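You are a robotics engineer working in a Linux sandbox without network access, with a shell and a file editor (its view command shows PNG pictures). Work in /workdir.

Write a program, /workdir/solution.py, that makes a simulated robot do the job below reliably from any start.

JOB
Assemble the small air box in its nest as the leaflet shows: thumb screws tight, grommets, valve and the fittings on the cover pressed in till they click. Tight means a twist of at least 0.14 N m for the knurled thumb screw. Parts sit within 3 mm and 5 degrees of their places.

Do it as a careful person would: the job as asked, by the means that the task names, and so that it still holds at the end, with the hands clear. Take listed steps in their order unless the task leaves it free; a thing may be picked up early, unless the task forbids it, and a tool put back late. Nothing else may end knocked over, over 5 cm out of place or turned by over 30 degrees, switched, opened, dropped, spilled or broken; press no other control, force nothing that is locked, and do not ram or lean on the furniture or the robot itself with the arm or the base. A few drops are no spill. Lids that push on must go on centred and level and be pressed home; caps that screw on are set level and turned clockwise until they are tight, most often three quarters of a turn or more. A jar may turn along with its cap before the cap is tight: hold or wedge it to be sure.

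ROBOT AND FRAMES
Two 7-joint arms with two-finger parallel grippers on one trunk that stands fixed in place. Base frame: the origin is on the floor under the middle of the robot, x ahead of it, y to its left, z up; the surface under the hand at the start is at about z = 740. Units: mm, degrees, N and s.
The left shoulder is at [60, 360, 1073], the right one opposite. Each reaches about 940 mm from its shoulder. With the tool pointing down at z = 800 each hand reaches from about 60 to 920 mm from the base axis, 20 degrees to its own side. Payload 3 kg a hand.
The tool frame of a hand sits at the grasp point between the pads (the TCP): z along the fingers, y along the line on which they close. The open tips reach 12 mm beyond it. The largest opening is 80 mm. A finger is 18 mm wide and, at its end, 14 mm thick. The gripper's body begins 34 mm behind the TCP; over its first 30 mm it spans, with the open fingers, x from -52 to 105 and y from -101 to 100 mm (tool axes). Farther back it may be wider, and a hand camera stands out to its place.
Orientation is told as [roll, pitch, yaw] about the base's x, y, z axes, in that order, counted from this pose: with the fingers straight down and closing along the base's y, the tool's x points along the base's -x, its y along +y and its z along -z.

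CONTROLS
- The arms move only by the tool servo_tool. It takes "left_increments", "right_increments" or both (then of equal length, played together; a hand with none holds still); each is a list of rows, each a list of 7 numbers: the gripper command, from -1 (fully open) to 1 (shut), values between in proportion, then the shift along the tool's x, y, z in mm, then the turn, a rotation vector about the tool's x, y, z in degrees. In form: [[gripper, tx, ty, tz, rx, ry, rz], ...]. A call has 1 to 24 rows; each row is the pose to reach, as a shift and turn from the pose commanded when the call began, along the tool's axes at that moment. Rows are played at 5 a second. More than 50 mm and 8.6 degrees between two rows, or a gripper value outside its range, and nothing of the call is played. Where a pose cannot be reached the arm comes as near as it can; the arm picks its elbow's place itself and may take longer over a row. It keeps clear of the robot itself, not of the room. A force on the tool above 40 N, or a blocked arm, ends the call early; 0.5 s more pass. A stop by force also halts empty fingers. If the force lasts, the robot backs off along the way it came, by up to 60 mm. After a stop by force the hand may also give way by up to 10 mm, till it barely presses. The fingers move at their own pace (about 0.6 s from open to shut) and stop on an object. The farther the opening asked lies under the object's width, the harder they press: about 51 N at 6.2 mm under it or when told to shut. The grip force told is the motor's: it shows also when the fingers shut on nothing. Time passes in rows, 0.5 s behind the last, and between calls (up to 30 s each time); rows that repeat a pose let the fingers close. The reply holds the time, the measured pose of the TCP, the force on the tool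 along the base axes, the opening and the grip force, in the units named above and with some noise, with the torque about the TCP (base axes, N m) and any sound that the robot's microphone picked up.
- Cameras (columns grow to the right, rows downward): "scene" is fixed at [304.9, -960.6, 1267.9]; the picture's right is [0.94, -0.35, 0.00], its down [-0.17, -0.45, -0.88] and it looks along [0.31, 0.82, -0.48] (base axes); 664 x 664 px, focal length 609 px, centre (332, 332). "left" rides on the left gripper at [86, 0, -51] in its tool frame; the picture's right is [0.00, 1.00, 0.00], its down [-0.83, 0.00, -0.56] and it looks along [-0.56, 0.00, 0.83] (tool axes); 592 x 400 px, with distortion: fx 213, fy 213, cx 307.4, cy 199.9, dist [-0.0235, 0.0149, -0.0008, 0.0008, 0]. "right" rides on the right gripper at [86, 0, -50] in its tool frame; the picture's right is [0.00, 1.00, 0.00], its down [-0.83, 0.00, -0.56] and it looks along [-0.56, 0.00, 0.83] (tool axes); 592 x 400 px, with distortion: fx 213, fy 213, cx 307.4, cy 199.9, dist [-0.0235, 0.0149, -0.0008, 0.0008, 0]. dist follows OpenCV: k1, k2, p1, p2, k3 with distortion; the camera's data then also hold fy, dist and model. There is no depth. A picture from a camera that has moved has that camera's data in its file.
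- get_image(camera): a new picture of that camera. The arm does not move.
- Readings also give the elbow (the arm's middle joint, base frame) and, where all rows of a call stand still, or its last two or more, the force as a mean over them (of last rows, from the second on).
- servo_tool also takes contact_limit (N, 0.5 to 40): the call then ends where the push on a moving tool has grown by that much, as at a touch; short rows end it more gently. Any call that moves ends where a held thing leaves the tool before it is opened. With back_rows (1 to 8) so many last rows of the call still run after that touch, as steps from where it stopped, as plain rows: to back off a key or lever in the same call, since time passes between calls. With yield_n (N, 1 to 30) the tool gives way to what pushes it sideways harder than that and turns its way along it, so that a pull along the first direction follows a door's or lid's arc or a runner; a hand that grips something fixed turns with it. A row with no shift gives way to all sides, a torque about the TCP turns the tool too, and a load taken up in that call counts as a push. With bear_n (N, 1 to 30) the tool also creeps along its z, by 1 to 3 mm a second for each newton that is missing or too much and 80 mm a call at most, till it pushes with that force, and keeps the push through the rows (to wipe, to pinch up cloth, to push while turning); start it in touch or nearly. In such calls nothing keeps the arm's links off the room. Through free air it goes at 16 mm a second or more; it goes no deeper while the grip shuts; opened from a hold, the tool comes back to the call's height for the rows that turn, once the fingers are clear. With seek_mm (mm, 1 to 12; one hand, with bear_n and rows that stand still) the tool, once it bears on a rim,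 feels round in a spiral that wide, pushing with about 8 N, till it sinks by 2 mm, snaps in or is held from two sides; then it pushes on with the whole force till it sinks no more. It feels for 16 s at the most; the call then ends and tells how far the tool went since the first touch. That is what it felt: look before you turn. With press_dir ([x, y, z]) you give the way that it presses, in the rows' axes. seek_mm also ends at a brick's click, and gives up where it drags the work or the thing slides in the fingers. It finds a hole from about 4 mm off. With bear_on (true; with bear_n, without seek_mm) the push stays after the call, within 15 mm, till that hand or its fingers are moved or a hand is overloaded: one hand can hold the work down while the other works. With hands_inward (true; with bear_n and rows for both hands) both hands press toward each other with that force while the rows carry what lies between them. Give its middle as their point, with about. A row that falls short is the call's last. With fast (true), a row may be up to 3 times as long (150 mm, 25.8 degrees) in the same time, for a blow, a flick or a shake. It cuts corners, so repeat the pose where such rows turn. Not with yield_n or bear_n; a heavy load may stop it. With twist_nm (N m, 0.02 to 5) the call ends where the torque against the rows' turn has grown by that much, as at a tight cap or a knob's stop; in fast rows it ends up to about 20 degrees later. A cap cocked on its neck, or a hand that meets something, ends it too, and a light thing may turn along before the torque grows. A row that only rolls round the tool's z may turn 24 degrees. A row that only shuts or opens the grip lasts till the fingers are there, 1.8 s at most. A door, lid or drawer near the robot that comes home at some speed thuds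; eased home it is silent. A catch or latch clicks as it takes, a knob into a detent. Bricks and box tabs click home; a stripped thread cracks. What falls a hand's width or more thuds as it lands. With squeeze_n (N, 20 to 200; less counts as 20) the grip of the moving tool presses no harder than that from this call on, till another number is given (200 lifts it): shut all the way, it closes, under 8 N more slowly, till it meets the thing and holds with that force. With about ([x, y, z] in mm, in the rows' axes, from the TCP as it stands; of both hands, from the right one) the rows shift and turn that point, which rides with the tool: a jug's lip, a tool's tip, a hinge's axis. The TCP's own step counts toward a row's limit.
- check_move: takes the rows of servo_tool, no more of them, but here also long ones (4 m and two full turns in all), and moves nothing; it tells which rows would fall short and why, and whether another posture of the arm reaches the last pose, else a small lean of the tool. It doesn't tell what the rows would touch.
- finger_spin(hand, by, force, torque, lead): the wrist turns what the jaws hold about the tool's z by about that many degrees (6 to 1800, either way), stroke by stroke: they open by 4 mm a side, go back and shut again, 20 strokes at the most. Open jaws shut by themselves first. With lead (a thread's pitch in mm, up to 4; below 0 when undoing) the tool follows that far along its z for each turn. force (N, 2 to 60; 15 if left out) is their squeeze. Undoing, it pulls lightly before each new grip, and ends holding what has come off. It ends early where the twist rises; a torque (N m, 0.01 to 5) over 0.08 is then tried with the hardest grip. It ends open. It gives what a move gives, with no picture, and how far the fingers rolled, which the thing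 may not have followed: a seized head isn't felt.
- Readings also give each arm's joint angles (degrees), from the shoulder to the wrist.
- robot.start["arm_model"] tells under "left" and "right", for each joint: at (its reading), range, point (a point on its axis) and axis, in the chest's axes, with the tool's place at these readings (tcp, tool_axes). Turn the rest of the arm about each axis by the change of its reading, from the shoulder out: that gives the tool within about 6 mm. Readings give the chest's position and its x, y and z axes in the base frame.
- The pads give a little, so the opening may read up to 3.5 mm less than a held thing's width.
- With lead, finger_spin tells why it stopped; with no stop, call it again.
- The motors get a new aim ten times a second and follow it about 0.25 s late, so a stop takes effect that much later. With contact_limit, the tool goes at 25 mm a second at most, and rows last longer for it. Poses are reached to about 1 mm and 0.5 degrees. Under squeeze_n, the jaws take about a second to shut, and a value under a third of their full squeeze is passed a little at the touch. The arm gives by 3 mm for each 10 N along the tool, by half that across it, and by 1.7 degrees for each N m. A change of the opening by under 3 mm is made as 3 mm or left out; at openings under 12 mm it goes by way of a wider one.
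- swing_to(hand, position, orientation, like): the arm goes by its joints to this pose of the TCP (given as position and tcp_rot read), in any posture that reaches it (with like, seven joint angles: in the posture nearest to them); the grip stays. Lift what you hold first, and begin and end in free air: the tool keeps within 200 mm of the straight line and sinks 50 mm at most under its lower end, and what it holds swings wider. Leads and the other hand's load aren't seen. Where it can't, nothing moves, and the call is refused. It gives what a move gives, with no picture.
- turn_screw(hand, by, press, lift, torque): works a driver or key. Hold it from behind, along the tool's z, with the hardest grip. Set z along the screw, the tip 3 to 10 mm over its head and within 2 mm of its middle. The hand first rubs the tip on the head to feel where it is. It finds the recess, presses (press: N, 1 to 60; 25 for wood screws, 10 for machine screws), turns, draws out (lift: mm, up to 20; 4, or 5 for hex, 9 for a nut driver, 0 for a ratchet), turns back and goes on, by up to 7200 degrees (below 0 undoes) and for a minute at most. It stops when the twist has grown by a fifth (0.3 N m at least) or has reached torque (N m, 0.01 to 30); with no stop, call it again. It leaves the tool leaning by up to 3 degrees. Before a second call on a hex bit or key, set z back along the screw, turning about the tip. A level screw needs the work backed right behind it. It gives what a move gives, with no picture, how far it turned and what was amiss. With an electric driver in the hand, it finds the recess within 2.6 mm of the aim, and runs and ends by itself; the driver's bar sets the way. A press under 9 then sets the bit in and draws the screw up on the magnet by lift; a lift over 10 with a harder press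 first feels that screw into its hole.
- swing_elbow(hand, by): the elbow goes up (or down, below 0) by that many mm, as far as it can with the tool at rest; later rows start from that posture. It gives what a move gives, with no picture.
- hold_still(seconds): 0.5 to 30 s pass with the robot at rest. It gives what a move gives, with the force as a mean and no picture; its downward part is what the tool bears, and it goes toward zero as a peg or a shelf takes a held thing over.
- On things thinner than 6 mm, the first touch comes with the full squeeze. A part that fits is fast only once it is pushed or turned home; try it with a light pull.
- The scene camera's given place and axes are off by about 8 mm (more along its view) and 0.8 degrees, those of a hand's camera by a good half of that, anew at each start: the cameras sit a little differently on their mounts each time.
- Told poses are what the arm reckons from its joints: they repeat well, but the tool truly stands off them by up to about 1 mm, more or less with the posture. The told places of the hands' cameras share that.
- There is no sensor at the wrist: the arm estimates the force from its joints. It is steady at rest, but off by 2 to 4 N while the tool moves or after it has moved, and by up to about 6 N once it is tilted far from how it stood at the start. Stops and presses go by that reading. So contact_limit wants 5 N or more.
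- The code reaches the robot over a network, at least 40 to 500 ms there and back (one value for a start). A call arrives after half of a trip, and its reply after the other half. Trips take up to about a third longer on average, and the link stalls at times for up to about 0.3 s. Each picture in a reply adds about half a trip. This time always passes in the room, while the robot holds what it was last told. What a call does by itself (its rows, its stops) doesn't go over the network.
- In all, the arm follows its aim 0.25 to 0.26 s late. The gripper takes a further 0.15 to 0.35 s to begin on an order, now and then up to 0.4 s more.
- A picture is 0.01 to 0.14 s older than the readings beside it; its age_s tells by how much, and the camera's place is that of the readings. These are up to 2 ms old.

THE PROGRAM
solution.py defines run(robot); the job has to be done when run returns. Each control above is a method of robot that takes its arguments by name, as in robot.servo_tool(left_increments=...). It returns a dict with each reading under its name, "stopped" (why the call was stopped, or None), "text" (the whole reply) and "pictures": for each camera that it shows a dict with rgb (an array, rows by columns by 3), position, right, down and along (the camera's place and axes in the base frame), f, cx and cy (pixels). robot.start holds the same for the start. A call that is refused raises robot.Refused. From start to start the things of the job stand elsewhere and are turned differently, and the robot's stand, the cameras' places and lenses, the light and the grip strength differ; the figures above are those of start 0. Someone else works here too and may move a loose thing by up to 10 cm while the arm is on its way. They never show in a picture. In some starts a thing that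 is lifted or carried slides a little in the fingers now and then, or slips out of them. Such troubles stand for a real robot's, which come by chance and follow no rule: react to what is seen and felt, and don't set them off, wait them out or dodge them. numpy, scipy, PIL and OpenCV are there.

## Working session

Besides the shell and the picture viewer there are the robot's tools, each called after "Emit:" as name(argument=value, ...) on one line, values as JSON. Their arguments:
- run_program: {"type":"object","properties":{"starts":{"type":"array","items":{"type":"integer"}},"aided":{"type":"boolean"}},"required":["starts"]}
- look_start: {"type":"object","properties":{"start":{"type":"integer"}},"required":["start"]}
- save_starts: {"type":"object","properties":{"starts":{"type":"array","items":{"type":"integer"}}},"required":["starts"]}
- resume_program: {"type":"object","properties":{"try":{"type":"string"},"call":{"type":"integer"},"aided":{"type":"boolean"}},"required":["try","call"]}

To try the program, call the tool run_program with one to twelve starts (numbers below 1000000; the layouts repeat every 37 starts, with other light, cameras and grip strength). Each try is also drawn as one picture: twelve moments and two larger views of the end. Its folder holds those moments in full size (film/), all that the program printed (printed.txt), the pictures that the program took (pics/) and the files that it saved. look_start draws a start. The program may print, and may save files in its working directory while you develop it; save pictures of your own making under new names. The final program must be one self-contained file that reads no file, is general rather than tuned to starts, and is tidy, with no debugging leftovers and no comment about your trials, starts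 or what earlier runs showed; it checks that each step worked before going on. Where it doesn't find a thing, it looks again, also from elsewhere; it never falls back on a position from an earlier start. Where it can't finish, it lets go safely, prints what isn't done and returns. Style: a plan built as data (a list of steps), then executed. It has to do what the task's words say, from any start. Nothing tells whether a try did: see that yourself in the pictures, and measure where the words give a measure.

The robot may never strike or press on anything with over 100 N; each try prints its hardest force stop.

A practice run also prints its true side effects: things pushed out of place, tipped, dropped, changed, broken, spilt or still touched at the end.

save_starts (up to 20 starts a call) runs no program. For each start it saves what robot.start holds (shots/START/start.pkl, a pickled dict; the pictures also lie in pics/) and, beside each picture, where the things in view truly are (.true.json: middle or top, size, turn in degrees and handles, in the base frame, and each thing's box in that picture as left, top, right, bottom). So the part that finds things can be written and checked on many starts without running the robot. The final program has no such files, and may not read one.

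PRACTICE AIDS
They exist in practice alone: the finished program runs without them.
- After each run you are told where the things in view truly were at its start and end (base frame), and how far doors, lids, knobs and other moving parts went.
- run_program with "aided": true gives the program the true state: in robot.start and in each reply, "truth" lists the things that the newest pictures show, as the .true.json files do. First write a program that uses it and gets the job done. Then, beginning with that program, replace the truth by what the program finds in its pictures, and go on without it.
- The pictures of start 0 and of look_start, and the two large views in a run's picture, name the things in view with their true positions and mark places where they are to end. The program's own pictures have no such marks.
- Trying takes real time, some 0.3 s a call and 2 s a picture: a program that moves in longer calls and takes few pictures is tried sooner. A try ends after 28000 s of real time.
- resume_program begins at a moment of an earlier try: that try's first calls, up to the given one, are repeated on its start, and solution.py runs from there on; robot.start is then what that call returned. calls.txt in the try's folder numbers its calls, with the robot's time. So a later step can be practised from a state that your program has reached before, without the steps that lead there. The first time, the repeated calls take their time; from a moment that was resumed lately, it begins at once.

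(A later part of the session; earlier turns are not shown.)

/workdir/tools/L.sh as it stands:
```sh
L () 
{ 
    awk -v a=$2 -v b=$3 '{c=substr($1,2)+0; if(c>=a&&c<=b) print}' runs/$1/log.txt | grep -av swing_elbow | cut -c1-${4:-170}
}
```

```bash
cd /workdir; cat runs/048*/out.txt | cut -c1-520
```

```text
(array([[  31.5,   63.6,   88.2,   34.8, -138.3]]), array([25.])) [526.  -20.8 797.1]
touch t1045.4 [526.6, -21.0, 798.0] F [1.0, -0.2, -0.1] w 0.0 37.3  stopped in row 6 (right hand): the force on the tool changed
bear t1047.4 [527.3, -23.2, 797.9] F [0.9, -3.2, 17.2] w 0.0 37.8  
[0 1 0] sc  
(1, 0) [ 1.1 -0.2 -4.5] [0.6, -0.4, 1.8] [-1.8, -5.8, 19.6]   [4 1 0] sc   va 538,156,768t2 ba 560,118,762t0
     up [0.8 0.5 0.4] [-0.4, 0.7, 0.4] [-5.2, -10.0, 29.0]   [0 1 0] sc   va 538,156,773t2 ba 560,118,762t0
(-1, 0) [ 0.1  0.5 -4.6] [1.9, 1.4, 2.4] [-3.4, -7.2, 21.4]   [0 1 0] sc   va 537,156,768t2 ba 560,118,762t0
     up [-1.3  0.4  0.2] [-0.2, 0.4, -1.1] [-0.1, -5.3, 15.9]   [0 0 0] sc   va 536,156,773t2 ba 560,118,762t0
(0, 1) [ 0.   0.8 -4.5] [0.8, -1.3, 5.0] [-0.9, -4.9, 14.5]   [0 0 0] sc   va 537,157,768t3 ba 560,118,762t0
     up [-0.5  1.4  0. ] [-0.3, 0.8, -0.4] [-5.8, -10.1, 27.4]   [1 0 0] sc   va 537,157,773t3 ba 560,118,762t0
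(0, -1) [ 0.  -0.2 -5. ] [-0.7, 0.5, 5.0] [-3.9, -8.2, 20.3]   [0 0 1] sc   va 537,156,768t2 ba 560,118,762t0
     up [-0.3 -0.3  0. ] [-0.8, 0.3, 0.1] [-4.2, -8.9, 25.7]   [0 0 0] sc   va 537,156,773t2 ba 560,118,762t0
(1, 0) [ 0.8  0.4 -4.7] [-1.6, 2.5, 5.0] [-0.6, -4.9, 13.7]   [0 0 1] sc   va 538,156,768t2 ba 560,118,762t0
     up [0.3 0.7 0.5] [-1.5, 0.3, -0.2] [-3.1, -7.0, 21.7]   [1 0 0] sc   va 538,156,774t2 ba 560,118,762t0
(-1, 0) [-0.3  0.5 -5. ] [0.6, 2.2, 4.8] [-2.1, -5.1, 18.3]   [0 0 0] sc   va 537,156,768t4 ba 560,118,762t0
     up [-1.7  0.3  0.3] [0.4, 1.1, 0.1] [-2.1, -6.4, 22.8]   [1 0 0] sc   va 536,156,773t4 ba 560,118,762t0
(1, 1) [ 0.6  0.7 -4.9] [-1.7, 0.0, 3.0] [-2.9, -6.4, 20.5]   [1 0 1] sc   va 538,157,768t4 ba 560,118,762t0
     up [0.8 1.7 0. ] [-0.8, 0.2, -0.8] [-0.3, -5.1, 16.9]   [0 0 0] sc   va 538,157,773t4 ba 560,118,762t0
(-1, -1) [-0.3 -0.1 -5.2] [1.3, 2.3, 4.0] [-2.5, -5.2, 18.8]   [1 0 0] sc   va 537,156,768t4 ba 560,118,762t0
     up [-1.4 -0.5 -0.4] [-0.5, 0.3, -0.2] [-1.2, -5.8, 18.4]   [0 0 1] sc   va 536,155,773t4 ba 560,118,762t0
(1.5, 0) [ 1.9  0.4 -6.3] [-1.7, -0.3, 0.9] [-3.8, -7.7, 28.6] pop  [4 51 15] sc va 539,156,771t3 ba 560,118,762t1
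     up [1.1 0.6 0. ] [-0.7, 0.2, -0.8] [-0.7, -4.1, 20.4]   [1 4 0] sc   va 538,156,777t3 ba 560,119,762t0
(-1.5, 0) [-2.2  0.3 -6.3] [-0.7, 0.8, 0.4] [-2.0, -5.3, 19.3]   [3 -1 0] sc  va 535,156,771t3 ba 560,118,762t0
     up [-1.7  0.3  0.4] [-0.8, 0.0, -0.8] [-2.2, -6.1, 20.7]   [2 -1 0] sc  va 536,156,778t3 ba 560,118,762t0
-90 0 526 846 {'stopped': None, 'left hand would fall short': 'row 15, 16, 17, 18, 19, 20, 21, 22, 23, 24 (row 15: the arm would meet the other arm; short by 8.0 mm and 0.0 degrees; no clear posture reaches the last pose from here)', 'truth': [{'name': 'water baffle', 'centre': [560.0, 118.0, 762.0], 'size': [12.0, 112.0, 22.0], 'yaw': -90.0, 'tilt': 0, 'foot_top_z': [751.0, 773.0]}, {'name': 'support grid', 'centre': [769.0, 461.0, 744.0], 'size': [171.0, 111.0, 9.0], 'yaw': 173.0, 'tilt': 0, 'foot_top_z': [740.0,
    [(1, 164), (2, 105), (3, 97), (4, 88), (5, 79), (6, 71), (7, 62), (8, 54), (9, 46), (10, 39), (11, 32), (12, 26), (13, 19), (14, 12), (15, 7), (16, 7), (17, 8), (18, 1), (19, 1), (20, 1), (21, 0), (22, 0), (23, 1), (24, 1)]
0 0 526 846 {'stopped': None, 'left hand would fall short': 'row 15, 16, 17, 18, 19, 20, 21, 22, 23, 24 (row 15: the arm would meet the other arm; short by 11.0 mm and 0.0 degrees; no clear posture reaches the last pose from here)', 'truth': [{'name': 'water baffle', 'centre': [560.0, 118.0, 762.0], 'size': [12.0, 112.0, 22.0], 'yaw': -90.0, 'tilt': 0, 'foot_top_z': [751.0, 773.0]}, {'name': 'support grid', 'centre': [769.0, 461.0, 744.0], 'size': [171.0, 111.0, 9.0], 'yaw': 173.0, 'tilt': 0, 'foot_top_z': [740.0, 
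    [(1, 117), (2, 61), (3, 53), (4, 46), (5, 38), (6, 30), (7, 23), (8, 17), (9, 9), (10, 5), (11, 4), (12, 3), (13, 4), (14, 4), (15, 4), (16, 3), (17, 1), (18, 1), (19, 1), (20, 1), (21, 1), (22, 1), (23, 1), (24, 1)]
-45 0 560 846 {'stopped': None, 'left hand would fall short': 'row 16, 17, 18, 19, 20, 21, 22, 23, 24 (row 16: the arm would meet the other arm; short by 9.0 mm and 0.0 degrees; no clear posture reaches the last pose from here)', 'truth': [{'name': 'water baffle', 'centre': [560.0, 118.0, 762.0], 'size': [12.0, 112.0, 22.0], 'yaw': -90.0, 'tilt': 0, 'foot_top_z': [751.0, 773.0]}, {'name': 'support grid', 'centre': [769.0, 461.0, 744.0], 'size': [171.0, 111.0, 9.0], 'yaw': 173.0, 'tilt': 0, 'foot_top_z': [740.0, 749
    [(1, 132), (2, 75), (3, 67), (4, 59), (5, 51), (6, 44), (7, 36), (8, 29), (9, 22), (10, 16), (11, 9), (12, 7), (13, 5), (14, 4), (15, 4), (16, 2), (17, 1), (18, 1), (19, 1), (20, 0), (21, 1), (22, 0), (23, 1), (24, 1)]
-90 0 526 790 {'stopped': None, 'left hand would fall short': 'row 15, 16, 17, 18, 19, 20, 21, 22, 23, 24 (row 15: the arm would meet the other arm; short by 8.0 mm and 0.0 degrees; no clear posture reaches the last pose from here; it does with the tool turned by [-21.0, -21.0, 0.0] degrees about the base axes)', 'truth': [{'name': 'water baffle', 'centre': [560.0, 118.0, 762.0], 'size': [12.0, 112.0, 22.0], 'yaw': -90.0, 'tilt': 0, 'foot_top_z': [751.0, 773.0]}, {'name': 'support grid', 'centre': [769.0, 461.0, 74
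    [(1, 161), (2, 103), (3, 94), (4, 85), (5, 76), (6, 67), (7, 58), (8, 49), (9, 40), (10, 31), (11, 23), (12, 15), (13, 9), (14, 3), (15, 5), (16, 2), (17, 2), (18, 0), (19, 0), (20, 0), (21, 0), (22, 0), (23, 0), (24, 1)]
-90 -25 526 846 {'stopped': None, 'left hand would fall short': 'row 23, 24 (row 23: the arm would meet the other arm; short by 8.0 mm and 0.0 degrees; no clear posture reaches the last pose from here; it does with the tool turned by [-11.0, -10.0, 4.0] degrees about the base axes)', 'truth': [{'name': 'water baffle', 'centre': [560.0, 118.0, 762.0], 'size': [12.0, 112.0, 22.0], 'yaw': -90.0, 'tilt': 0, 'foot_top_z': [751.0, 773.0]}, {'name': 'support grid', 'centre': [769.0, 461.0, 744.0], 'size': [171.0, 111.0, 9
    [(1, 191), (2, 133), (3, 124), (4, 116), (5, 107), (6, 99), (7, 91), (8, 83), (9, 76), (10, 68), (11, 62), (12, 55), (13, 48), (14, 41), (15, 33), (16, 24), (17, 16), (18, 8), (19, 2), (20, 1), (21, 0), (22, 1), (23, 0), (24, 0)]
-130 0 490 846 {'stopped': None, 'left hand would fall short': 'row 15, 16, 17, 18, 19, 20, 21, 22, 23, 24 (row 15: the arm would meet the other arm; short by 8.0 mm and 0.0 degrees; no clear posture reaches the last pose from here)', 'truth': [{'name': 'water baffle', 'centre': [560.0, 118.0, 762.0], 'size': [12.0, 112.0, 22.0], 'yaw': -90.0, 'tilt': 0, 'foot_top_z': [751.0, 773.0]}, {'name': 'support grid', 'centre': [769.0, 461.0, 744.0], 'size': [171.0, 111.0, 9.0], 'yaw': 173.0, 'tilt': 0, 'foot_top_z': [740.0
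    [(1, 137), (2, 80), (3, 72), (4, 64), (5, 56), (6, 49), (7, 42), (8, 33), (9, 26), (10, 20), (11, 14), (12, 10), (13, 5), (14, 4), (15, 5), (16, 2), (17, 1), (18, 1), (19, 1), (20, 0), (21, 1), (22, 0), (23, 1), (24, 2)]
```

```bash
cd /workdir && . tools/L.sh; L 042_start117 1118 1150 190; echo; L 042_start122 1545 1606 190; echo; L 042_start124 1122 1165 150
```

```text
[1119 1820s]     feel 0.5 z844.0 xy[-0.2 -0.4] 
[1125 1826s]     grip True w20.3/21.3 gf36.0
[1126 1887s]     spin 950.0 z841.8
[1127 1887s]      stopped: the twist at the wrist rose to the torque asked for
[1127 1911s]     spin 135.0 z841.3
[1128 1912s]     jaws 32 tz-0.06
[1131 1915s]      stopped: stopped in row 1 (right hand): the held thing left the tool; the commanded pose is now the measured one
[1132 1917s]     grip True w20.8/21.3 gf34.1
[1133 1918s]     jaws 0 tz0.03
[1134 1918s]      stopped: stopped in row 4 (right hand): the torque grew by the amount asked; the commanded pose is now the measured one
[1134 1919s]     turn 10 tz-0.06 gf32.0
[1135 1921s]     turn 17 tz-0.27 gf32.6
[1136 1922s]     jaws 32 tz-0.06
[1137 1923s] STEP 32 tighten screw try 1 cpu 93
[1137 1923s]   upright right d0y-30
[1140 1927s]     sighted screw [ 0.7 -0.2  0.1] 0.0 s0.68 n1
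[1142 1930s]     feel -0.1 z843.4 xy[0.2 0.3] 
[1145 1932s]      stopped: stopped in row 1 (right hand): the held thing left the tool; the commanded pose is now the measured one
[1146 1934s]     grip True w20.5/21.3 gf33.4
[1147 1934s]      heard pop
[1147 1934s]      stopped: it has come off its thread and is still held
[1147 1968s]     spin 410.0 z843.3
[1148 1968s]      stopped: the twist at the wrist rose to the torque asked for
[1148 2016s]     spin 647.0 z842.3
[1149 2016s]     jaws 32 tz-0.04

[1546 2632s]     load [-0.1 -0.1  0.1] [ 0.1  0.6 -0.1] s0.63 w20.5 gf37.4
[1546 2632s]     sighted cover [ 0.1 -0.7 -0.1] 0.2 s0.56 n1
[1550 2638s]     feel -0.7 z859.0 xy[0.3 0.4] 
[1554 2643s]     feel -0.0 z850.1 xy[-0.   0.3] 
[1555 2643s]     load [0.1 0.  0. ] [-0.   0.3  0. ] s0.56 w20.5 gf37.2
[1557 2646s]   released at [-69.7  77.   66.2] tilt 0.4
[1558 2646s] STEP 30 start_screw screw try 1 cpu 121
[1558 2646s]   upright left d0y-120
[1561 2651s]     sighted screw [-0.1  0.1 -0. ] -0.0 s0.64 n1
[1565 2657s]     feel -0.7 z844.8 xy[ 0.4 -0.2] 
[1571 2664s]     grip True w20.8/21.3 gf34.9
[1572 2724s]     spin 900.0 z843.4
[1574 2726s] STEP 31 tighten screw try 1 cpu 121
[1574 2726s]   upright left d0y-135
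[1577 2730s]     sighted screw [-0.2  0.3 -0.1] -0.0 s0.64 n1
[1581 2736s]     feel -0.1 z843.4 xy[-0.2 -0. ] 
[1583 2737s]      stopped: stopped in row 1 (left hand): the held thing left the tool; the commanded pose is now the measured one
[1584 2740s]     grip True w20.5/21.3 gf33.6
[1585 2740s]      heard pop
[1585 2740s]      stopped: it has come off its thread and is still held
[1585 2798s]     spin 859.0 z842.7
[1586 2798s]      stopped: it has come off its thread and is still held
[1586 2801s]     spin 2.0 z842.7
[1587 2801s]      stopped: it has come off its thread and is still held
[1587 2805s]     spin 11.0 z842.5
[1588 2805s]      stopped: it has come off its thread and is still held
[1588 2808s]     spin 2.0 z842.5
[1589 2809s]     jaws 32 tz0.13
[1589 2809s] !! tighten: a screw does not draw down
[1590 2810s] STEP 2 press grommet try 3 cpu 121
[1590 2810s]   upright left False
[1590 2810s] STEP 4 press grommet try 6 cpu 121
[1590 2810s]   upright left False
[1590 2810s] STEP 6 press grommet try 3 cpu 122
[1590 2810s]   upright left False
[1590 2810s] STEP 8 press bush try 3 cpu 122
[1590 2810s]   upright left d0y-90
[1593 2818s]     feel 4.3 z795.8 xy[ 0.2 -0.5] touch
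[1594 2820s]     bear(30, 8) d[ 0.8  0.1 -0.3] z795.5 F[-8.5  3.4 29.4]
[1595 2821s] STEP 10 press bush try 4 cpu 122
[1595 2821s]   upright left d0y-75
[1598 2829s]     feel 5.2 z796.7 xy[ 1.3 -1.9] touch
[1599 2829s]      stopped: stopped in row 4 (left hand): the force on the tool passed its limit at 40 N (the readings are from after the stop); the commanded pose is now the measured one
[1599 2830s]     bear(30, 8) d[ 1.7 -1.6  0.2] z796.9 F[ 1.3 -0.1  0.5]
[1600 2832s] STEP 12 press bush try 3 cpu 122
[1600 2832s]   upright left d0y-105
[1603 2839s]     feel 4.3 z795.8 xy[ 0.5 -0.1] touch
[1604 2839s]      stopped: stopped in row 8 (left hand): the force on the tool passed its limit at 40 N (the readings are from after the stop); the commanded pose is now the measured one
[1604 2842s]     bear(30, 8) d[ 1.7 -0.5  0. ] z795.8 F[-0.9  2.6  3.3]
[1605 2843s] STEP 15 press valve try 3 cpu 122
[1605 2843s]   upright left False
[1605 2843s] STEP 31 tighten screw try 2 cpu 122
[1605 2843s]   upright left d0y-105

[1122 1916s] STEP 31 tighten screw try 1 cpu 84
[1122 1916s]   upright left d0y165
[1122 1916s] !! tighten: no way for the left hand
[1123 1917s] STEP 31 tighten screw try 2 cpu 84
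[1123 1917s]   upright left d0y165
[1123 1917s] !! tighten: no way for the left hand
[1124 1919s] STEP 31 tighten screw try 3 cpu 84
[1124 1919s]   upright left d0y165
[1124 1919s] !! tighten: no way for the left hand
[1124 1919s] STEP 31 tighten screw try 4 cpu 84
[1124 1919s]   upright left d0y165
[1124 1919s] !! tighten: no way for the left hand
[1124 1919s] STEP 31 tighten screw try 5 cpu 84
[1124 1919s]   upright left d0y165
[1124 1919s] !! tighten: no way for the left hand
[1124 1919s] STEP 31 tighten screw try 6 cpu 85
[1124 1919s]   upright left d0y165
[1124 1919s] !! tighten: no way for the left hand
[1124 1919s] STEP 31 tighten screw try 7 cpu 85
[1124 1919s]   upright left d0y165
[1124 1919s] !! tighten: no way for the left hand
[1124 1919s] STEP 31 tighten screw try 8 cpu 85
[1124 1919s]   upright left d0y165
[1124 1919s] !! tighten: no way for the left hand
[1124 1919s] STEP 31 tighten screw try 9 cpu 85
[1124 1919s]   upright left d0y165
[1124 1919s] !! tighten: no way for the left hand
[1124 1919s] STEP 31 tighten screw try 10 cpu 86
[1124 1919s]   upright left d0y165
[1124 1919s] !! tighten: no way for the left hand
[1124 1919s] !! hands_clear: no way for the left hand
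[1124 1919s] !! FAILED at 31 t=1846 cpu=86 mem=327
```

```bash
cd /workdir && . tools/L.sh; L 042_start123 693 1000 170 | grep -av "sighted\|feel\|STEP.*press\|upright" | head -90
```

```text
[693 1126s]   stock(8 views): bush[632.1 260.6 745.8] t80 s0.54 | missing []
[704 1145s]   measured bush[632.2 260.7 745.8] t80 s0.58 local [-161.3   72.2    5.8] moved 0.2 0 (was s0.54)
[704 1145s]   way L w7/21 u10y30-u10y-90 t80 (1.1/1.1) > L w13/27 u42y90-d38y-105 t0 (1.2/1.6)
[713 1166s]     grip True w6.4/7.2 gf42.2
[715 1167s]     load [0.1 0.  0.2] [0.1 2.9 0.2] s0.61 w6.4 gf41.7
[715 1167s]   set_down
[720 1179s]   released at [  21.9 -240.     3.6] tilt 79.8
[729 1195s]   measured bush[320.6  89.3 745.8] t80 s0.55 local [  10.2 -239.4    5.8] moved 0.9 1 (was s0.61)
[729 1195s]   way L w13/27 u42y89-d38y-105 t0 (1.1/1.5)
[742 1221s]     grip True w12.5/13.4 gf26.5
[744 1222s]     load [-0.   0.1 -0.1] [-0.1 -0.  -0. ] s0.66 w12.5 gf26.5
[744 1222s]   insert
[745 1222s]      heard thud
[745 1222s]      stopped: stopped in row 4 (left hand): the held thing left the tool; the commanded pose is now the measured one
[745 1224s] !! fit_part: the left arm stopped: stopped in row 4 (left hand): the held thing left the tool; the commanded pose is now the measured one
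[748 1228s]   look over [260. 471. -60. 240.]
[773 1268s]   stock(8 views): bush[324.7 191.4 752.5] t180 s0.68 | missing []
[774 1270s] STEP 7 fit_part bush try 3 cpu 58
[784 1292s]   measured bush[325.  191.8 752.5] t180 s0.59 local [ -92.4 -235.    12.5] moved 0.5 0 (was s0.68)
[784 1292s]   way R* w7/21 u0y158-u0y-118 t180 (0.8/3.1)
[793 1321s]     grip True w6.7/7.2 gf43.3
[795 1323s]     load [-0.1  0.2 -0.7] [ 0.   1.2 -0. ] s0.64 w6.7 gf42.8
[795 1323s]   set_down
[802 1339s]   released at [  49.8 -220.    26. ] tilt 179.9
[812 1355s]   measured bush[340.1  49.2 752.5] t180 s0.61 local [  50.3 -219.9   12.5] moved 1.1 0 (was s0.64)
[812 1355s]   way R* w7/21 u1y18-u1y-32 t180 (0.8/3.1)
[823 1381s]     grip True w6.4/7.2 gf39.3
[825 1383s]     load [-0.1 -0.3  0.2] [ 0.1 -1.5  0. ] s0.66 w6.4 gf39.6
[825 1383s]   set_down
[830 1393s]   released at [ -70.3 -200.    24.9] tilt 179.9
[843 1412s]   measured bush[359.6 170.5 752.5] t180 s0.64 local [ -71.  -200.4   12.5] moved 0.8 0 (was s0.66)
[843 1412s]   way R* w7/21 d0y6-d0y137 t180 (0.8/3.1)
[853 1438s]     grip True w6.7/7.2 gf41.5
[855 1440s]     load [-0.1 -0.1 -0.1] [ 0.2 -1.4 -0. ] s0.68 w6.7 gf41.9
[855 1440s]   set_down
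[862 1454s]   released at [  70.3 -220.1   24.8] tilt 180.0
[873 1474s]   measured bush[340.4  28.6 752.5] t180 s0.65 local [  70.9 -219.6   12.5] moved 0.8 0 (was s0.68)
[873 1474s]   way R* w7/21 u1y116-u1y-49 t180 (0.8/3.1)
[880 1494s]     grip True w6.7/7.3 gf43.1
[882 1495s]     load [-0.3  0.4 -0.8] [-0.6 -2.3 -0. ] s0.65 w6.7 gf42.6
[882 1495s]   set_down
[887 1507s]   released at [249.7  40.8  25.9] tilt 179.8
[900 1525s]   measured bush[ 600.2 -150.5  752.5] t180 s0.64 local [250.   40.2  12.5] moved 1.1 0 (was s0.65)
[900 1525s]   way R* w7/21 u1y-82-u1y137 t180 (0.8/3.1)
[908 1546s]     grip True w6.4/7.2 gf41.8
[910 1548s]     load [ 0.1 -0.1 -0. ] [-0.  1. -0.] s0.70 w6.4 gf41.2
[910 1548s]   set_down
[917 1561s]   released at [  10.  -239.7   25.2] tilt 179.9
[926 1575s]   measured bush[319.8  89.7 752.5] t180 s0.60 local [   9.8 -240.2   12.5] moved 0.7 0 (was s0.70)
[926 1575s]   way R* w7/21 d0y-22-d0y-133 t180 (0.8/3.1)
[937 1603s]     grip True w6.7/7.2 gf41.8
[939 1605s]     load [-0.2 -0.3 -0.4] [ 0.1 -3.  -0. ] s0.71 w6.7 gf41.7
[939 1605s]   set_down
[944 1614s]   released at [ 110.3 -179.9   25.6] tilt 179.8
[953 1628s]   measured bush[380.  -10.  752.5] t180 s0.66 local [ 109.5 -180.    12.5] moved 1.0 0 (was s0.71)
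[953 1628s] !! fit_part: the bush does not come to lie as needed
[954 1630s] STEP 7 fit_part bush try 4 cpu 97
[964 1645s]   measured bush[379.6 -10.1 752.5] t180 s0.68 local [ 109.6 -180.4   12.5] moved 0.4 0 (was s0.66)
[964 1645s]   way R* w7/21 u2y65-u2y-115 t180 (0.8/3.1)
[969 1661s]     grip True w6.4/7.2 gf40.6
[971 1662s]     load [-0.1 -0.2 -0.8] [0.4 1.2 0. ] s0.70 w6.4 gf40.0
[971 1662s]   set_down
[976 1674s]   released at [ -30.6 -219.5   25.8] tilt 179.8
[987 1691s]   measured bush[340.5 130.2 752.5] t180 s0.63 local [ -30.7 -219.5   12.5] moved 0.8 0 (was s0.70)
[987 1691s]   way R* w7/21 u1y101-u1y-80 t180 (0.8/3.1)
[997 1715s]     grip True w6.7/7.2 gf40.9
[999 1716s]     load [-0.1 -0.1 -0.3] [0.2 0.7 0. ] s0.70 w6.7 gf40.8
[999 1716s]   set_down
```

```bash
cd /workdir && . tools/L.sh; grep -an "!!" runs/042_start113/log.txt | head -12 | cut -c1-220; a=$(grep -an "meet the other" runs/042_start113/log.txt | head -1 | cut -d: -f1); sed -n "$((a-10)),$((a+6))p" runs/042_start113/log.txt | cut -c1-250; echo; grep -a "!!\|thud" runs/042_start115/log.txt | head -30 | cut -c1-150; echo;  grep -a "!!\|thud" runs/042_start121/log.txt | head -8 | cut -c1-150;  echo;  grep -a "!!\|thud" runs/042_start123/log.txt | cut -c1-130 | head -24
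```

```text
173:[419 614s] !! fit_part: the right arm stopped: right hand out of reach, approached as far as the arm can
406:[1170 1638s] !! fit_part: no baffle is to be seen
407:[1172 1644s] !! FAILED at 13 t=1644 cpu=109 mem=333
[390 555s]     bear(30, 8) d[ 0.5 -0.4 -0.2] z795.3 F[-11.2   8.6  29.8]
[392 557s] STEP 13 fit_part baffle try 1 cpu 41
[400 569s]       swing_elbow
[402 575s]   measured baffle[ 904.2 -227.8  751. ] t0 s0.54 local [276.8 343.8  11. ] moved 0.6 0 (was s0.52)
[402 575s]   way R* w13/26 u56y-135-u56y112 t0 (3.6/4.6)
[404 580s]       swing_elbow
[411 598s]     feel 1.0 z770.3 xy[ 0.1 -0.1] 
[414 601s]     grip True w10.8/13.4 gf25.2
[416 603s]     load [0. 0. 0.] [0. 0. 0.] NOFIT w10.8 gf25.6
[416 603s]   set_down
[419 611s]       right hand out of reach, approached as far as the arm can row 11 (row 11: the arm would meet the other arm; short by 9.0 mm and 3.0 degrees) [45.0, 29.9, 28.1, 85.5, -33.8, 113.1, -22.9]
[419 614s] !! fit_part: the right arm stopped: right hand out of reach, approached as far as the arm can
[421 615s]     load [0. 0. 0.] [0. 0. 0.] NOFIT w11.0 gf25.6
[421 615s]   set_down
[422 615s]       swing_elbow
[423 617s]       swing_elbow
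[424 618s]       right hand out of reach, approached as far as the arm can row 1 (row 1: the arm would meet the other arm; short by 39.0 mm and 2.0 degrees) [43.0, 29.6, 31.3, 83.8, -34.8, 115.8, -23.1]

[166 292s] !! fit_part: the left arm stopped: stopped in row 10 (left hand): the held thing left the tool; the commanded pose is now the measured one
[218 393s] !! fit_part: the grommet is not in the hand
[468 874s] !! fit_part: the jaws did not close on the grommet as planned
[912 1610s] !! fit_part: the grommet does not go in
[946 1682s] !! press: the grommet does not sit as deep as it should
[1119 1915s] !! fit_part: the grommet does not go in
[1489 2572s] !! press: the grommet does not sit as deep as it should
[2166 3730s] !! press: the grommet does not sit as deep as it should
[2260 3906s] !! fit_part: the jaws did not close on the grommet as planned
[2283 3950s] !! fit_part: the grommet has moved
[2307 4002s] !! fit_part: the grommet has moved
[2331 4055s] !! fit_part: the grommet has moved
[2357 4109s] !! fit_part: the grommet has moved
[2396 4185s] !! fit_part: the jaws did not close on the grommet as planned
[2421 4240s] !! fit_part: the grommet has moved
[2423 4246s] !! FAILED at 1 t=4246 cpu=317 mem=334

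[295 410s] !! fit_part: the grommet does not go in
[412 638s] !! fit_part: the grommet is not where it was set down
[515 829s] !! fit_part: the grommet has moved
[527 851s] !! fit_part: the grommet has moved
[540 874s] !! fit_part: the grommet has moved
[549 892s] !! fit_part: the grommet has moved
[560 913s] !! fit_part: the grommet has moved
[573 936s] !! fit_part: the grommet has moved

[233 349s] !! fit_part: the grommet does not go in
[662 1075s] !! press: the bush does not sit as deep as it should
[745 1222s]      heard thud
[745 1224s] !! fit_part: the left arm stopped: stopped in row 4 (left hand): the held thing left the tool; the commanded pose is n
[953 1628s] !! fit_part: the bush does not come to lie as needed
[1123 1974s] !! fit_part: the bush does not come to lie as needed
[1286 2289s] !! fit_part: the right arm stopped: stopped in row 17 (right hand): the held thing left the tool; the commanded pose 
[1378 2458s] !! fit_part: the right arm stopped: stopped in row 5 (right hand): the held thing left the tool; the commanded pose i
[1631 2909s] !! fit_part: the right arm stopped: stopped in row 4 (right hand): the held thing left the tool; the commanded pose i
[1904 3546s] !! locate_base: the cover is not in its place
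[1905 3548s] !! locate_base: the cover is not in its place
[1906 3549s] !! locate_base: the cover is not in its place
[1906 3549s] !! locate_base: the cover is not in its place
[1906 3549s] !! locate_base: the cover is not in its place
[1906 3549s] !! locate_base: the cover is not in its place
[1906 3549s] !! locate_base: the cover is not in its place
[1906 3549s] !! locate_base: the cover is not in its place
[1906 3549s] !! locate_base: the cover is not in its place
[1906 3549s] !! locate_base: the cover is not in its place
[1906 3549s] !! hands_clear: no way for the right hand
[1906 3549s] !! FAILED at 28 t=3549 cpu=230 mem=326
```

```bash
cd /workdir && wc -l src/*.py && cat src/10_geom.py src/25_parts.py src/28_hand.py
```

```text
    90 src/10_geom.py
   150 src/20_shape.py
   102 src/25_parts.py
    89 src/28_hand.py
   252 src/30_view.py
   169 src/40_arm.py
   320 src/50_find.py
   233 src/60_plan.py
   202 src/65_bench.py
   405 src/70_job.py
    61 src/80_run.py
  2073 total
import contextlib
import copy
import functools
import itertools
from collections import Counter
from dataclasses import dataclass
from types import SimpleNamespace

import cv2
import numpy as np
from scipy import ndimage, sparse
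from scipy.spatial.transform import Rotation

cv2.setNumThreads(1)

# ------------------------------------------------------------------ geometry

X, Y, Z = np.eye(3)
DOWN = np.diag([-1.0, 1.0, -1.0])       # the tool's axes at roll = pitch = yaw = 0
TABLE = 740.0


def unit(v):
    return v / np.maximum(np.linalg.norm(v, axis=-1, keepdims=True), 1e-9)


def turn(axis, degrees):
    return Rotation.from_rotvec(np.multiply.outer(np.radians(degrees), axis)).as_matrix()


def rotvec(R):
    return Rotation.from_matrix(R).as_rotvec(degrees=True)


def angle(a, b):
    return np.degrees(np.arccos(np.clip(np.sum(unit(a) * unit(b), -1), -1, 1)))


def swing(a, b):
    """The least rotation that takes direction a to direction b."""
    axis = np.cross(a, b)
    if np.linalg.norm(axis) < 1e-6:
        axis = np.cross(a, X if abs(a[0]) < 0.9 else Y)
    return turn(unit(axis), angle(a, b))


def frame(p=(0, 0, 0), R=np.eye(3)):
    T = np.zeros(np.broadcast_shapes(np.shape(p)[:-1], np.shape(R)[:-2]) + (4, 4))
    T[..., :3, :3], T[..., :3, 3], T[..., 3, 3] = R, p, 1
    return T


def flat(x, y, z, yaw=0.0):
    return frame((x, y, z), turn(Z, yaw))


def inverse(T):
    R = np.swapaxes(T[..., :3, :3], -1, -2)
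    return frame(-(R @ T[..., :3, 3:])[..., 0], R)


def place(T, points):
    return np.asarray(points, float) @ T[:3, :3].T + T[:3, 3]


def shifted(T, by):
    return frame(T[..., :3, 3] + by, T[..., :3, :3])


def raised(T, by):
    return shifted(T, by * Z)


def twisted(T, R, about):
    """T turned by R about a point."""
    return frame(about + R @ (T[:3, 3] - about), R @ T[:3, :3])


def heading(T):
    return np.degrees(np.arctan2(T[1, 0], T[0, 0]))


def tilt(T):
    return angle(T[..., :3, 2], Z)


def gap(A, B):
    """Distance and angle between two frames."""
    return np.linalg.norm(A[:3, 3] - B[:3, 3]), np.linalg.norm(rotvec(A[:3, :3].T @ B[:3, :3]))


# --------------------------------------------------------------------- parts
# A part's z points up once it is fitted, and its origin is the middle of its underside.

SIGNS = (1, -1)
LUGS = [(70 * a, 77.1 * b) for a in SIGNS for b in SIGNS]
EARS = [(-118, -34), (118, -34), (118, 34)]
VALVE_BOSS, BUNG_BOSS, ELBOW_BOSS, SENSOR_BOSS, TUBE = (-55.9, -22.1), (-47.3, 27.6), (-57.6, -23.3), (-12.1, -18.1), (46, 0)


def walls(z0, z1, lx, ly, thick):
    """Four unseen walls inside a rectangle."""
    return [slab(z0, z1, lx - 6, thick, at=(0, s * (ly - thick) / 2), drawn=False) for s in SIGNS] \
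        + [slab(z0, z1, thick, ly - 6, at=(s * (lx - thick) / 2, 0), drawn=False) for s in SIGNS]


def housing():
    pieces = [slab(0, 7.7, 282, 150.2, 7, colour="steel"), slab(7.7, 9.5, 178, 118, drawn=False),
              slab(59, 62, 195.7, 135.7, 11.8, solid=False), window(62, 174.5, 114.5, 7),
              rod(9.5, 19.3, 19.3, at=VALVE_BOSS), bore(19.3, 10.9, at=VALVE_BOSS),
              rod(-121, -88, 34, T=ALONG_X, at=(-33, 24)), slab(7.7, 22, 10, 20, at=(-96, -5), drawn=False),
              *walls(9.5, 59, 180, 120, 3), *walls(59, 62, 195.7, 135.7, 10.6)]
    for at in LUGS:
        pieces += [rod(45, 62.2, 17.5, at=at, sides=16), bore(62.2, 4.4, at=at, sides=16),
                   slab(7.7, 24, 30, 10, at=np.sign(at) * (62, 65.5), drawn=False)]
    for x, y in EARS:
        pieces += [rod(21, 24.8, 29.8, at=(x, y)), bore(24.8, 15.5, at=(x, y)),
                   slab(21, 24.8, 28, 25, at=(np.sign(x) * 104, y), drawn=False),
                   slab(24.8, 36, 13, 25, at=(np.sign(x) * 96.5, y), drawn=False)]
    for x, s in itertools.product((-74, -21.2, -14.8, 30, 74), SIGNS):
        pieces.append(slab(9.5, 33.3, 2.7, 7, at=(x, s * 53.8)))
    return pieces


def cover():
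    pieces = [slab(0, 7, 195.6, 135.6, 11.7), slab(7, 22.7, 180, 120, 11, taper=5), rod(22.7, 57.6, 44, at=TUBE),
              bore(57.6, 41.2, at=TUBE), slab(22.7, 31.7, 18.3, 24.1, 2, at=SENSOR_BOSS),
              window(31.7, 9.4, 13.5, deep=14, at=SENSOR_BOSS)]
    for at in LUGS:
        pieces += [rod(0, 10, 17.2, at=at, sides=16), bore(10, 6.1, at=at, sides=16)]
    for at in (BUNG_BOSS, ELBOW_BOSS):
        pieces += [rod(22.7, 31.5, 19, 16, at=at, sides=16), bore(31.5, 11.6, at=at, sides=16)]
    return pieces


def grid():
    pieces = [slab(0, 8.6, 171.1, 111.1, 6.7, solid=False), window(8.6, 164.1, 104.1, 3), slab(0, 9, 164, 10.7),
              *walls(0, 8.6, 171.1, 111.1, 3.5)]
    for s in SIGNS:
        pieces += [slab(0, 8, 2.5, 104, at=(s * 27.9, 0)), slab(0, 6, 1.8, 104, at=(s * 57.6, 0))]
        pieces += [slab(0, 6, 54, 1.8, at=(s * 55, t * 27.8)) for t in SIGNS]
    return pieces


def trays():
    """The two trays that are screwed down behind the nest, in the housing's frame."""
    pieces = [slab(0, 19.3, 289.7, 95.9, 6, at=(0, 165.3)), slab(0, 12.3, 249.8, 95.7, 6, at=(290, 165.2)),
              window(12.3, 114.3, 3.6, deep=12, at=(231.8, 137.1)), window(12.3, 9.6, 13.6, deep=12, at=(198.2, 183.1)),
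              bore(12.3, 13, at=(254, 185), sides=16)]
    for y, row in ((142.3, (15, 15, 15, 8.7, 8.7, 8.7)), (188.3, (11, 6.1, 6.1, 6.1, 6.1, 12.9))):
        pieces += [bore(19.3, d, at=(48 * k - 120, y), sides=16) for k, d in enumerate(row)]
    return pieces


def leaflet():
    """The leaflet on its stand, with some of its printed lines."""
    def strip(y0, y1, z):
        return np.array([(210, y1, z), (-210, y1, z), (-210, y0, z), (210, y0, z)])

    sheet = frame((0, 0, 5.3), turn(X, 60))
    return [Piece(strip(-2.5, 200, 0), strip(149, 153, 262.5), drawn=False), window(0, 420, 297, at=(0, 148.5), T=sheet),
            window(0, 402, 87, at=(0, 51.5), T=sheet), window(0, 160.8, 87, at=(-40.2, 51.5), T=sheet)]


def room():
    """The back wall and the two cartons at it, in the housing's frame."""
    return [slab(0, 500, 1500, 20, at=(0, 447)), slab(0, 119, 142, 180, T=flat(610.3, 321.5, 0, 93.7), colour="card"),
            slab(0, 85, 130, 200, T=flat(-601.2, 330.8, 0, 83), colour="card")]


SHAPES = {
    "housing": Shape(housing(), 3),
    "trays": Shape(trays(), 4),
    "leaflet": Shape(leaflet(), 10),
    "room": Shape(room(), 25),
    "cover": Shape(cover(), 3),
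    "grid": Shape(grid(), 3),
    "filter": Shape([slab(0, 19.9, 167.2, 106.2, 4, colour="paper"), slab(19.9, 22.7, 185.8, 125.7, 7.8, solid=False),
                     window(22.7, 161.8, 103.8, 3), *walls(19.9, 22.7, 185.8, 125.7, 11.5),
                     slab(19.9, 24.4, 110, 50, drawn=False), slab(22.7, 36, 50.9, 10.5)], 3),
    "baffle": Shape([slab(0, 21.4, 2.5, 111.5), slab(13.6, 22, 11.5, 39.2)]),
    "grommet": Shape(lathe((10.1, 13), (18, 21.6)) + [bore(18, 9.1)]),
    "bush": Shape(lathe((17.1, 7.2), (25, 13.4)) + [bore(25, 5.4)]),
    "valve": Shape(lathe((8, 9.2), (18, 15.5)) + [bore(18, 8.5)]),
    "screw": Shape(lathe((16.2, 4.9), (32.6, 11), (43, 21.3))),
    "bung": Shape(lathe((8, 10.5), (10, 19), (21, 15.7))),
    "straightener": Shape(lathe((13.5, 39.2), (26, 11.9))),
    "cap": Shape(lathe((1.5, 55.1), (12, 51.1), (26.2, 41.3))),
    "elbow": Shape(lathe((8, 10.8), (10, 18.7), (27.5, 15.7), (30.5, 15.7, 10.7))
                   + [rod(0, 25.8, 10.6, T=ALONG_X, at=(-21.9, 0))]),
    "sensor": Shape([slab(0, 11.1, 12.6, 8.6), slab(11.1, 24.1, 26, 18.1), slab(14.5, 23.1, 14.1, 14.1, at=(20, 0), colour="blue")]),
}

# ------------------------------------------------------- the hand and its room

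CAMERA = np.array([86.2, 0, -50.4])     # in the tool frame
TIP = 12.0                              # how far the fingers reach beyond the TCP


def finger_boxes(opening):
    """The fingers as boxes (low corner, high corner) in the tool frame."""
    return np.array([((-x, y0, z0), (x, y1, z1))
                     for x, inner, outer, z0, z1 in ((9, 0, 14, -6, TIP), (10, 4, 20, -16, -6), (10.5, 8, 27, -34, -16))
                     for y0, y1 in ((opening / 2 + inner, opening / 2 + outer), (-opening / 2 - outer, -opening / 2 - inner))])


def box_points(box, step):
    points = np.stack(np.meshgrid(*(np.linspace(a, b, int(np.ceil((b - a) / step)) + 1) for a, b in zip(*box))), -1)
    return points[np.any((points == box[0]) | (points == box[1]), -1)]


@functools.cache
def finger_points(opening):
    return np.vstack([box_points(box, 3.0 if box[1, 2] == TIP else 5.0) for box in finger_boxes(opening)])


BODY = np.vstack([box_points(box, step) for box, step in (        # the gripper's body, the camera and the wrist
    (((-16, -92, -41), (16, 92, -34)), 11), (((-21, -101, -100), (21, 101, -49)), 14),
    (((-52, -15, -68), (-30, 15, -44)), 12), (((70, -15, -58), (86, 15, -44)), 12), (((86, -15, -78), (99, 15, -53)), 12),
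    (((32, -8, -100), (74, 8, -72)), 14), (((-44, -88, -165), (44, 88, -118)), 32), (((-52, -52, -270), (52, 52, -185)), 35))])


class Relief:
    """The height of the highest thing over each square millimetre of the bench."""

    def __init__(self, things=(), corner=(100, -900), heights=None):
        self.corner = np.array(corner)
        self.heights = np.full((1100, 1900), TABLE, "f4") if heights is None else heights
        self._grown = {0: self.heights}
        for thing in things:
            for piece in thing.shape.solids:
                self.add(piece, thing.pose)

    def near(self, point, things=(), reach=330):
        """The part of the relief around a point, with more things in it."""
        low = np.maximum(np.round(point[:2] - self.corner).astype(int) - reach, 0)
        return Relief(things, self.corner + low, self.heights[low[0]:, low[1]:][:2 * reach, :2 * reach].copy())

    def add(self, piece, pose):
        corners = place(pose, np.vstack([piece.low, piece.high]))[:, :2] - self.corner
        (i0, j0), (i1, j1) = np.clip([corners.min(0), corners.max(0) + 2], 0, self.heights.shape).astype(int)
        normals = piece.normals @ pose[:3, :3].T
        x, y = np.ogrid[i0:i1, j0:j1]
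        top, bottom = np.full((i1 - i0, j1 - j0), np.inf), -np.inf
        for (a, b, c), offset in zip(normals, piece.offsets + normals @ pose[:3, 3]):
            z = (offset - a * (x + self.corner[0]) - b * (y + self.corner[1])) / (c if abs(c) > 1e-6 else 1e-6)
            top, bottom = (np.minimum(top, z), bottom) if c >= -1e-6 else (top, np.maximum(bottom, z))
        self.heights[i0:i1, j0:j1] = np.maximum(self.heights[i0:i1, j0:j1], np.where(top >= bottom, top, TABLE))

    def grown(self, within):
        """The greatest heights within so many mm."""
        if within not in self._grown:
            self._grown[within] = cv2.dilate(self.heights, np.ones((2 * within + 1,) * 2, "u1"))
        return self._grown[within]

    def at(self, points, within=0):
        i, j = ((points[..., k] - self.corner[k] + 0.5).astype("i4").clip(0, self.heights.shape[k] - 1) for k in (0, 1))
        return self.grown(within)[i, j]

    def spare(self, poses, points, within):
        """For each pose, how far the points that ride on it stay above the relief."""
        spare, points = np.zeros(len(poses)), np.c_[points, np.ones(len(points))].T.astype("f4")
        poses = shifted(poses, -np.r_[self.corner, 0]).astype("f4")
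        for first in range(0, len(poses), 100):
            x, y, z = (poses[first:first + 100, k] @ points for k in range(3))
            below = cv2.remap(self.grown(within), y, x, cv2.INTER_NEAREST, borderMode=cv2.BORDER_REPLICATE)
            spare[first:first + 100] = np.min(z - below, 1)
        return spare

    def crowding(self, poses, points, grades):
        """For each pose, the price of the first grade (mm beside, mm below, price) that the points keep."""
        prices, i = np.full(len(poses), np.inf), np.arange(len(poses))
        i = i[self.spare(poses, points[::11], grades[-1][0]) > grades[-1][1]]
        for beside, below, price in reversed(grades):
            i = i[self.spare(poses[i], points, beside) > below]
            prices[i] = price
        return prices


BODY_GRADES = ((12, 6, 0), (8, 3.5, 0.4), (4, 1.5, 1.5))
FINGER_GRADES = ((4, 1.4, 0), (2, 0.9, 0.5), (1, 0.7, 1.5), (0, 0.3, 4))
```

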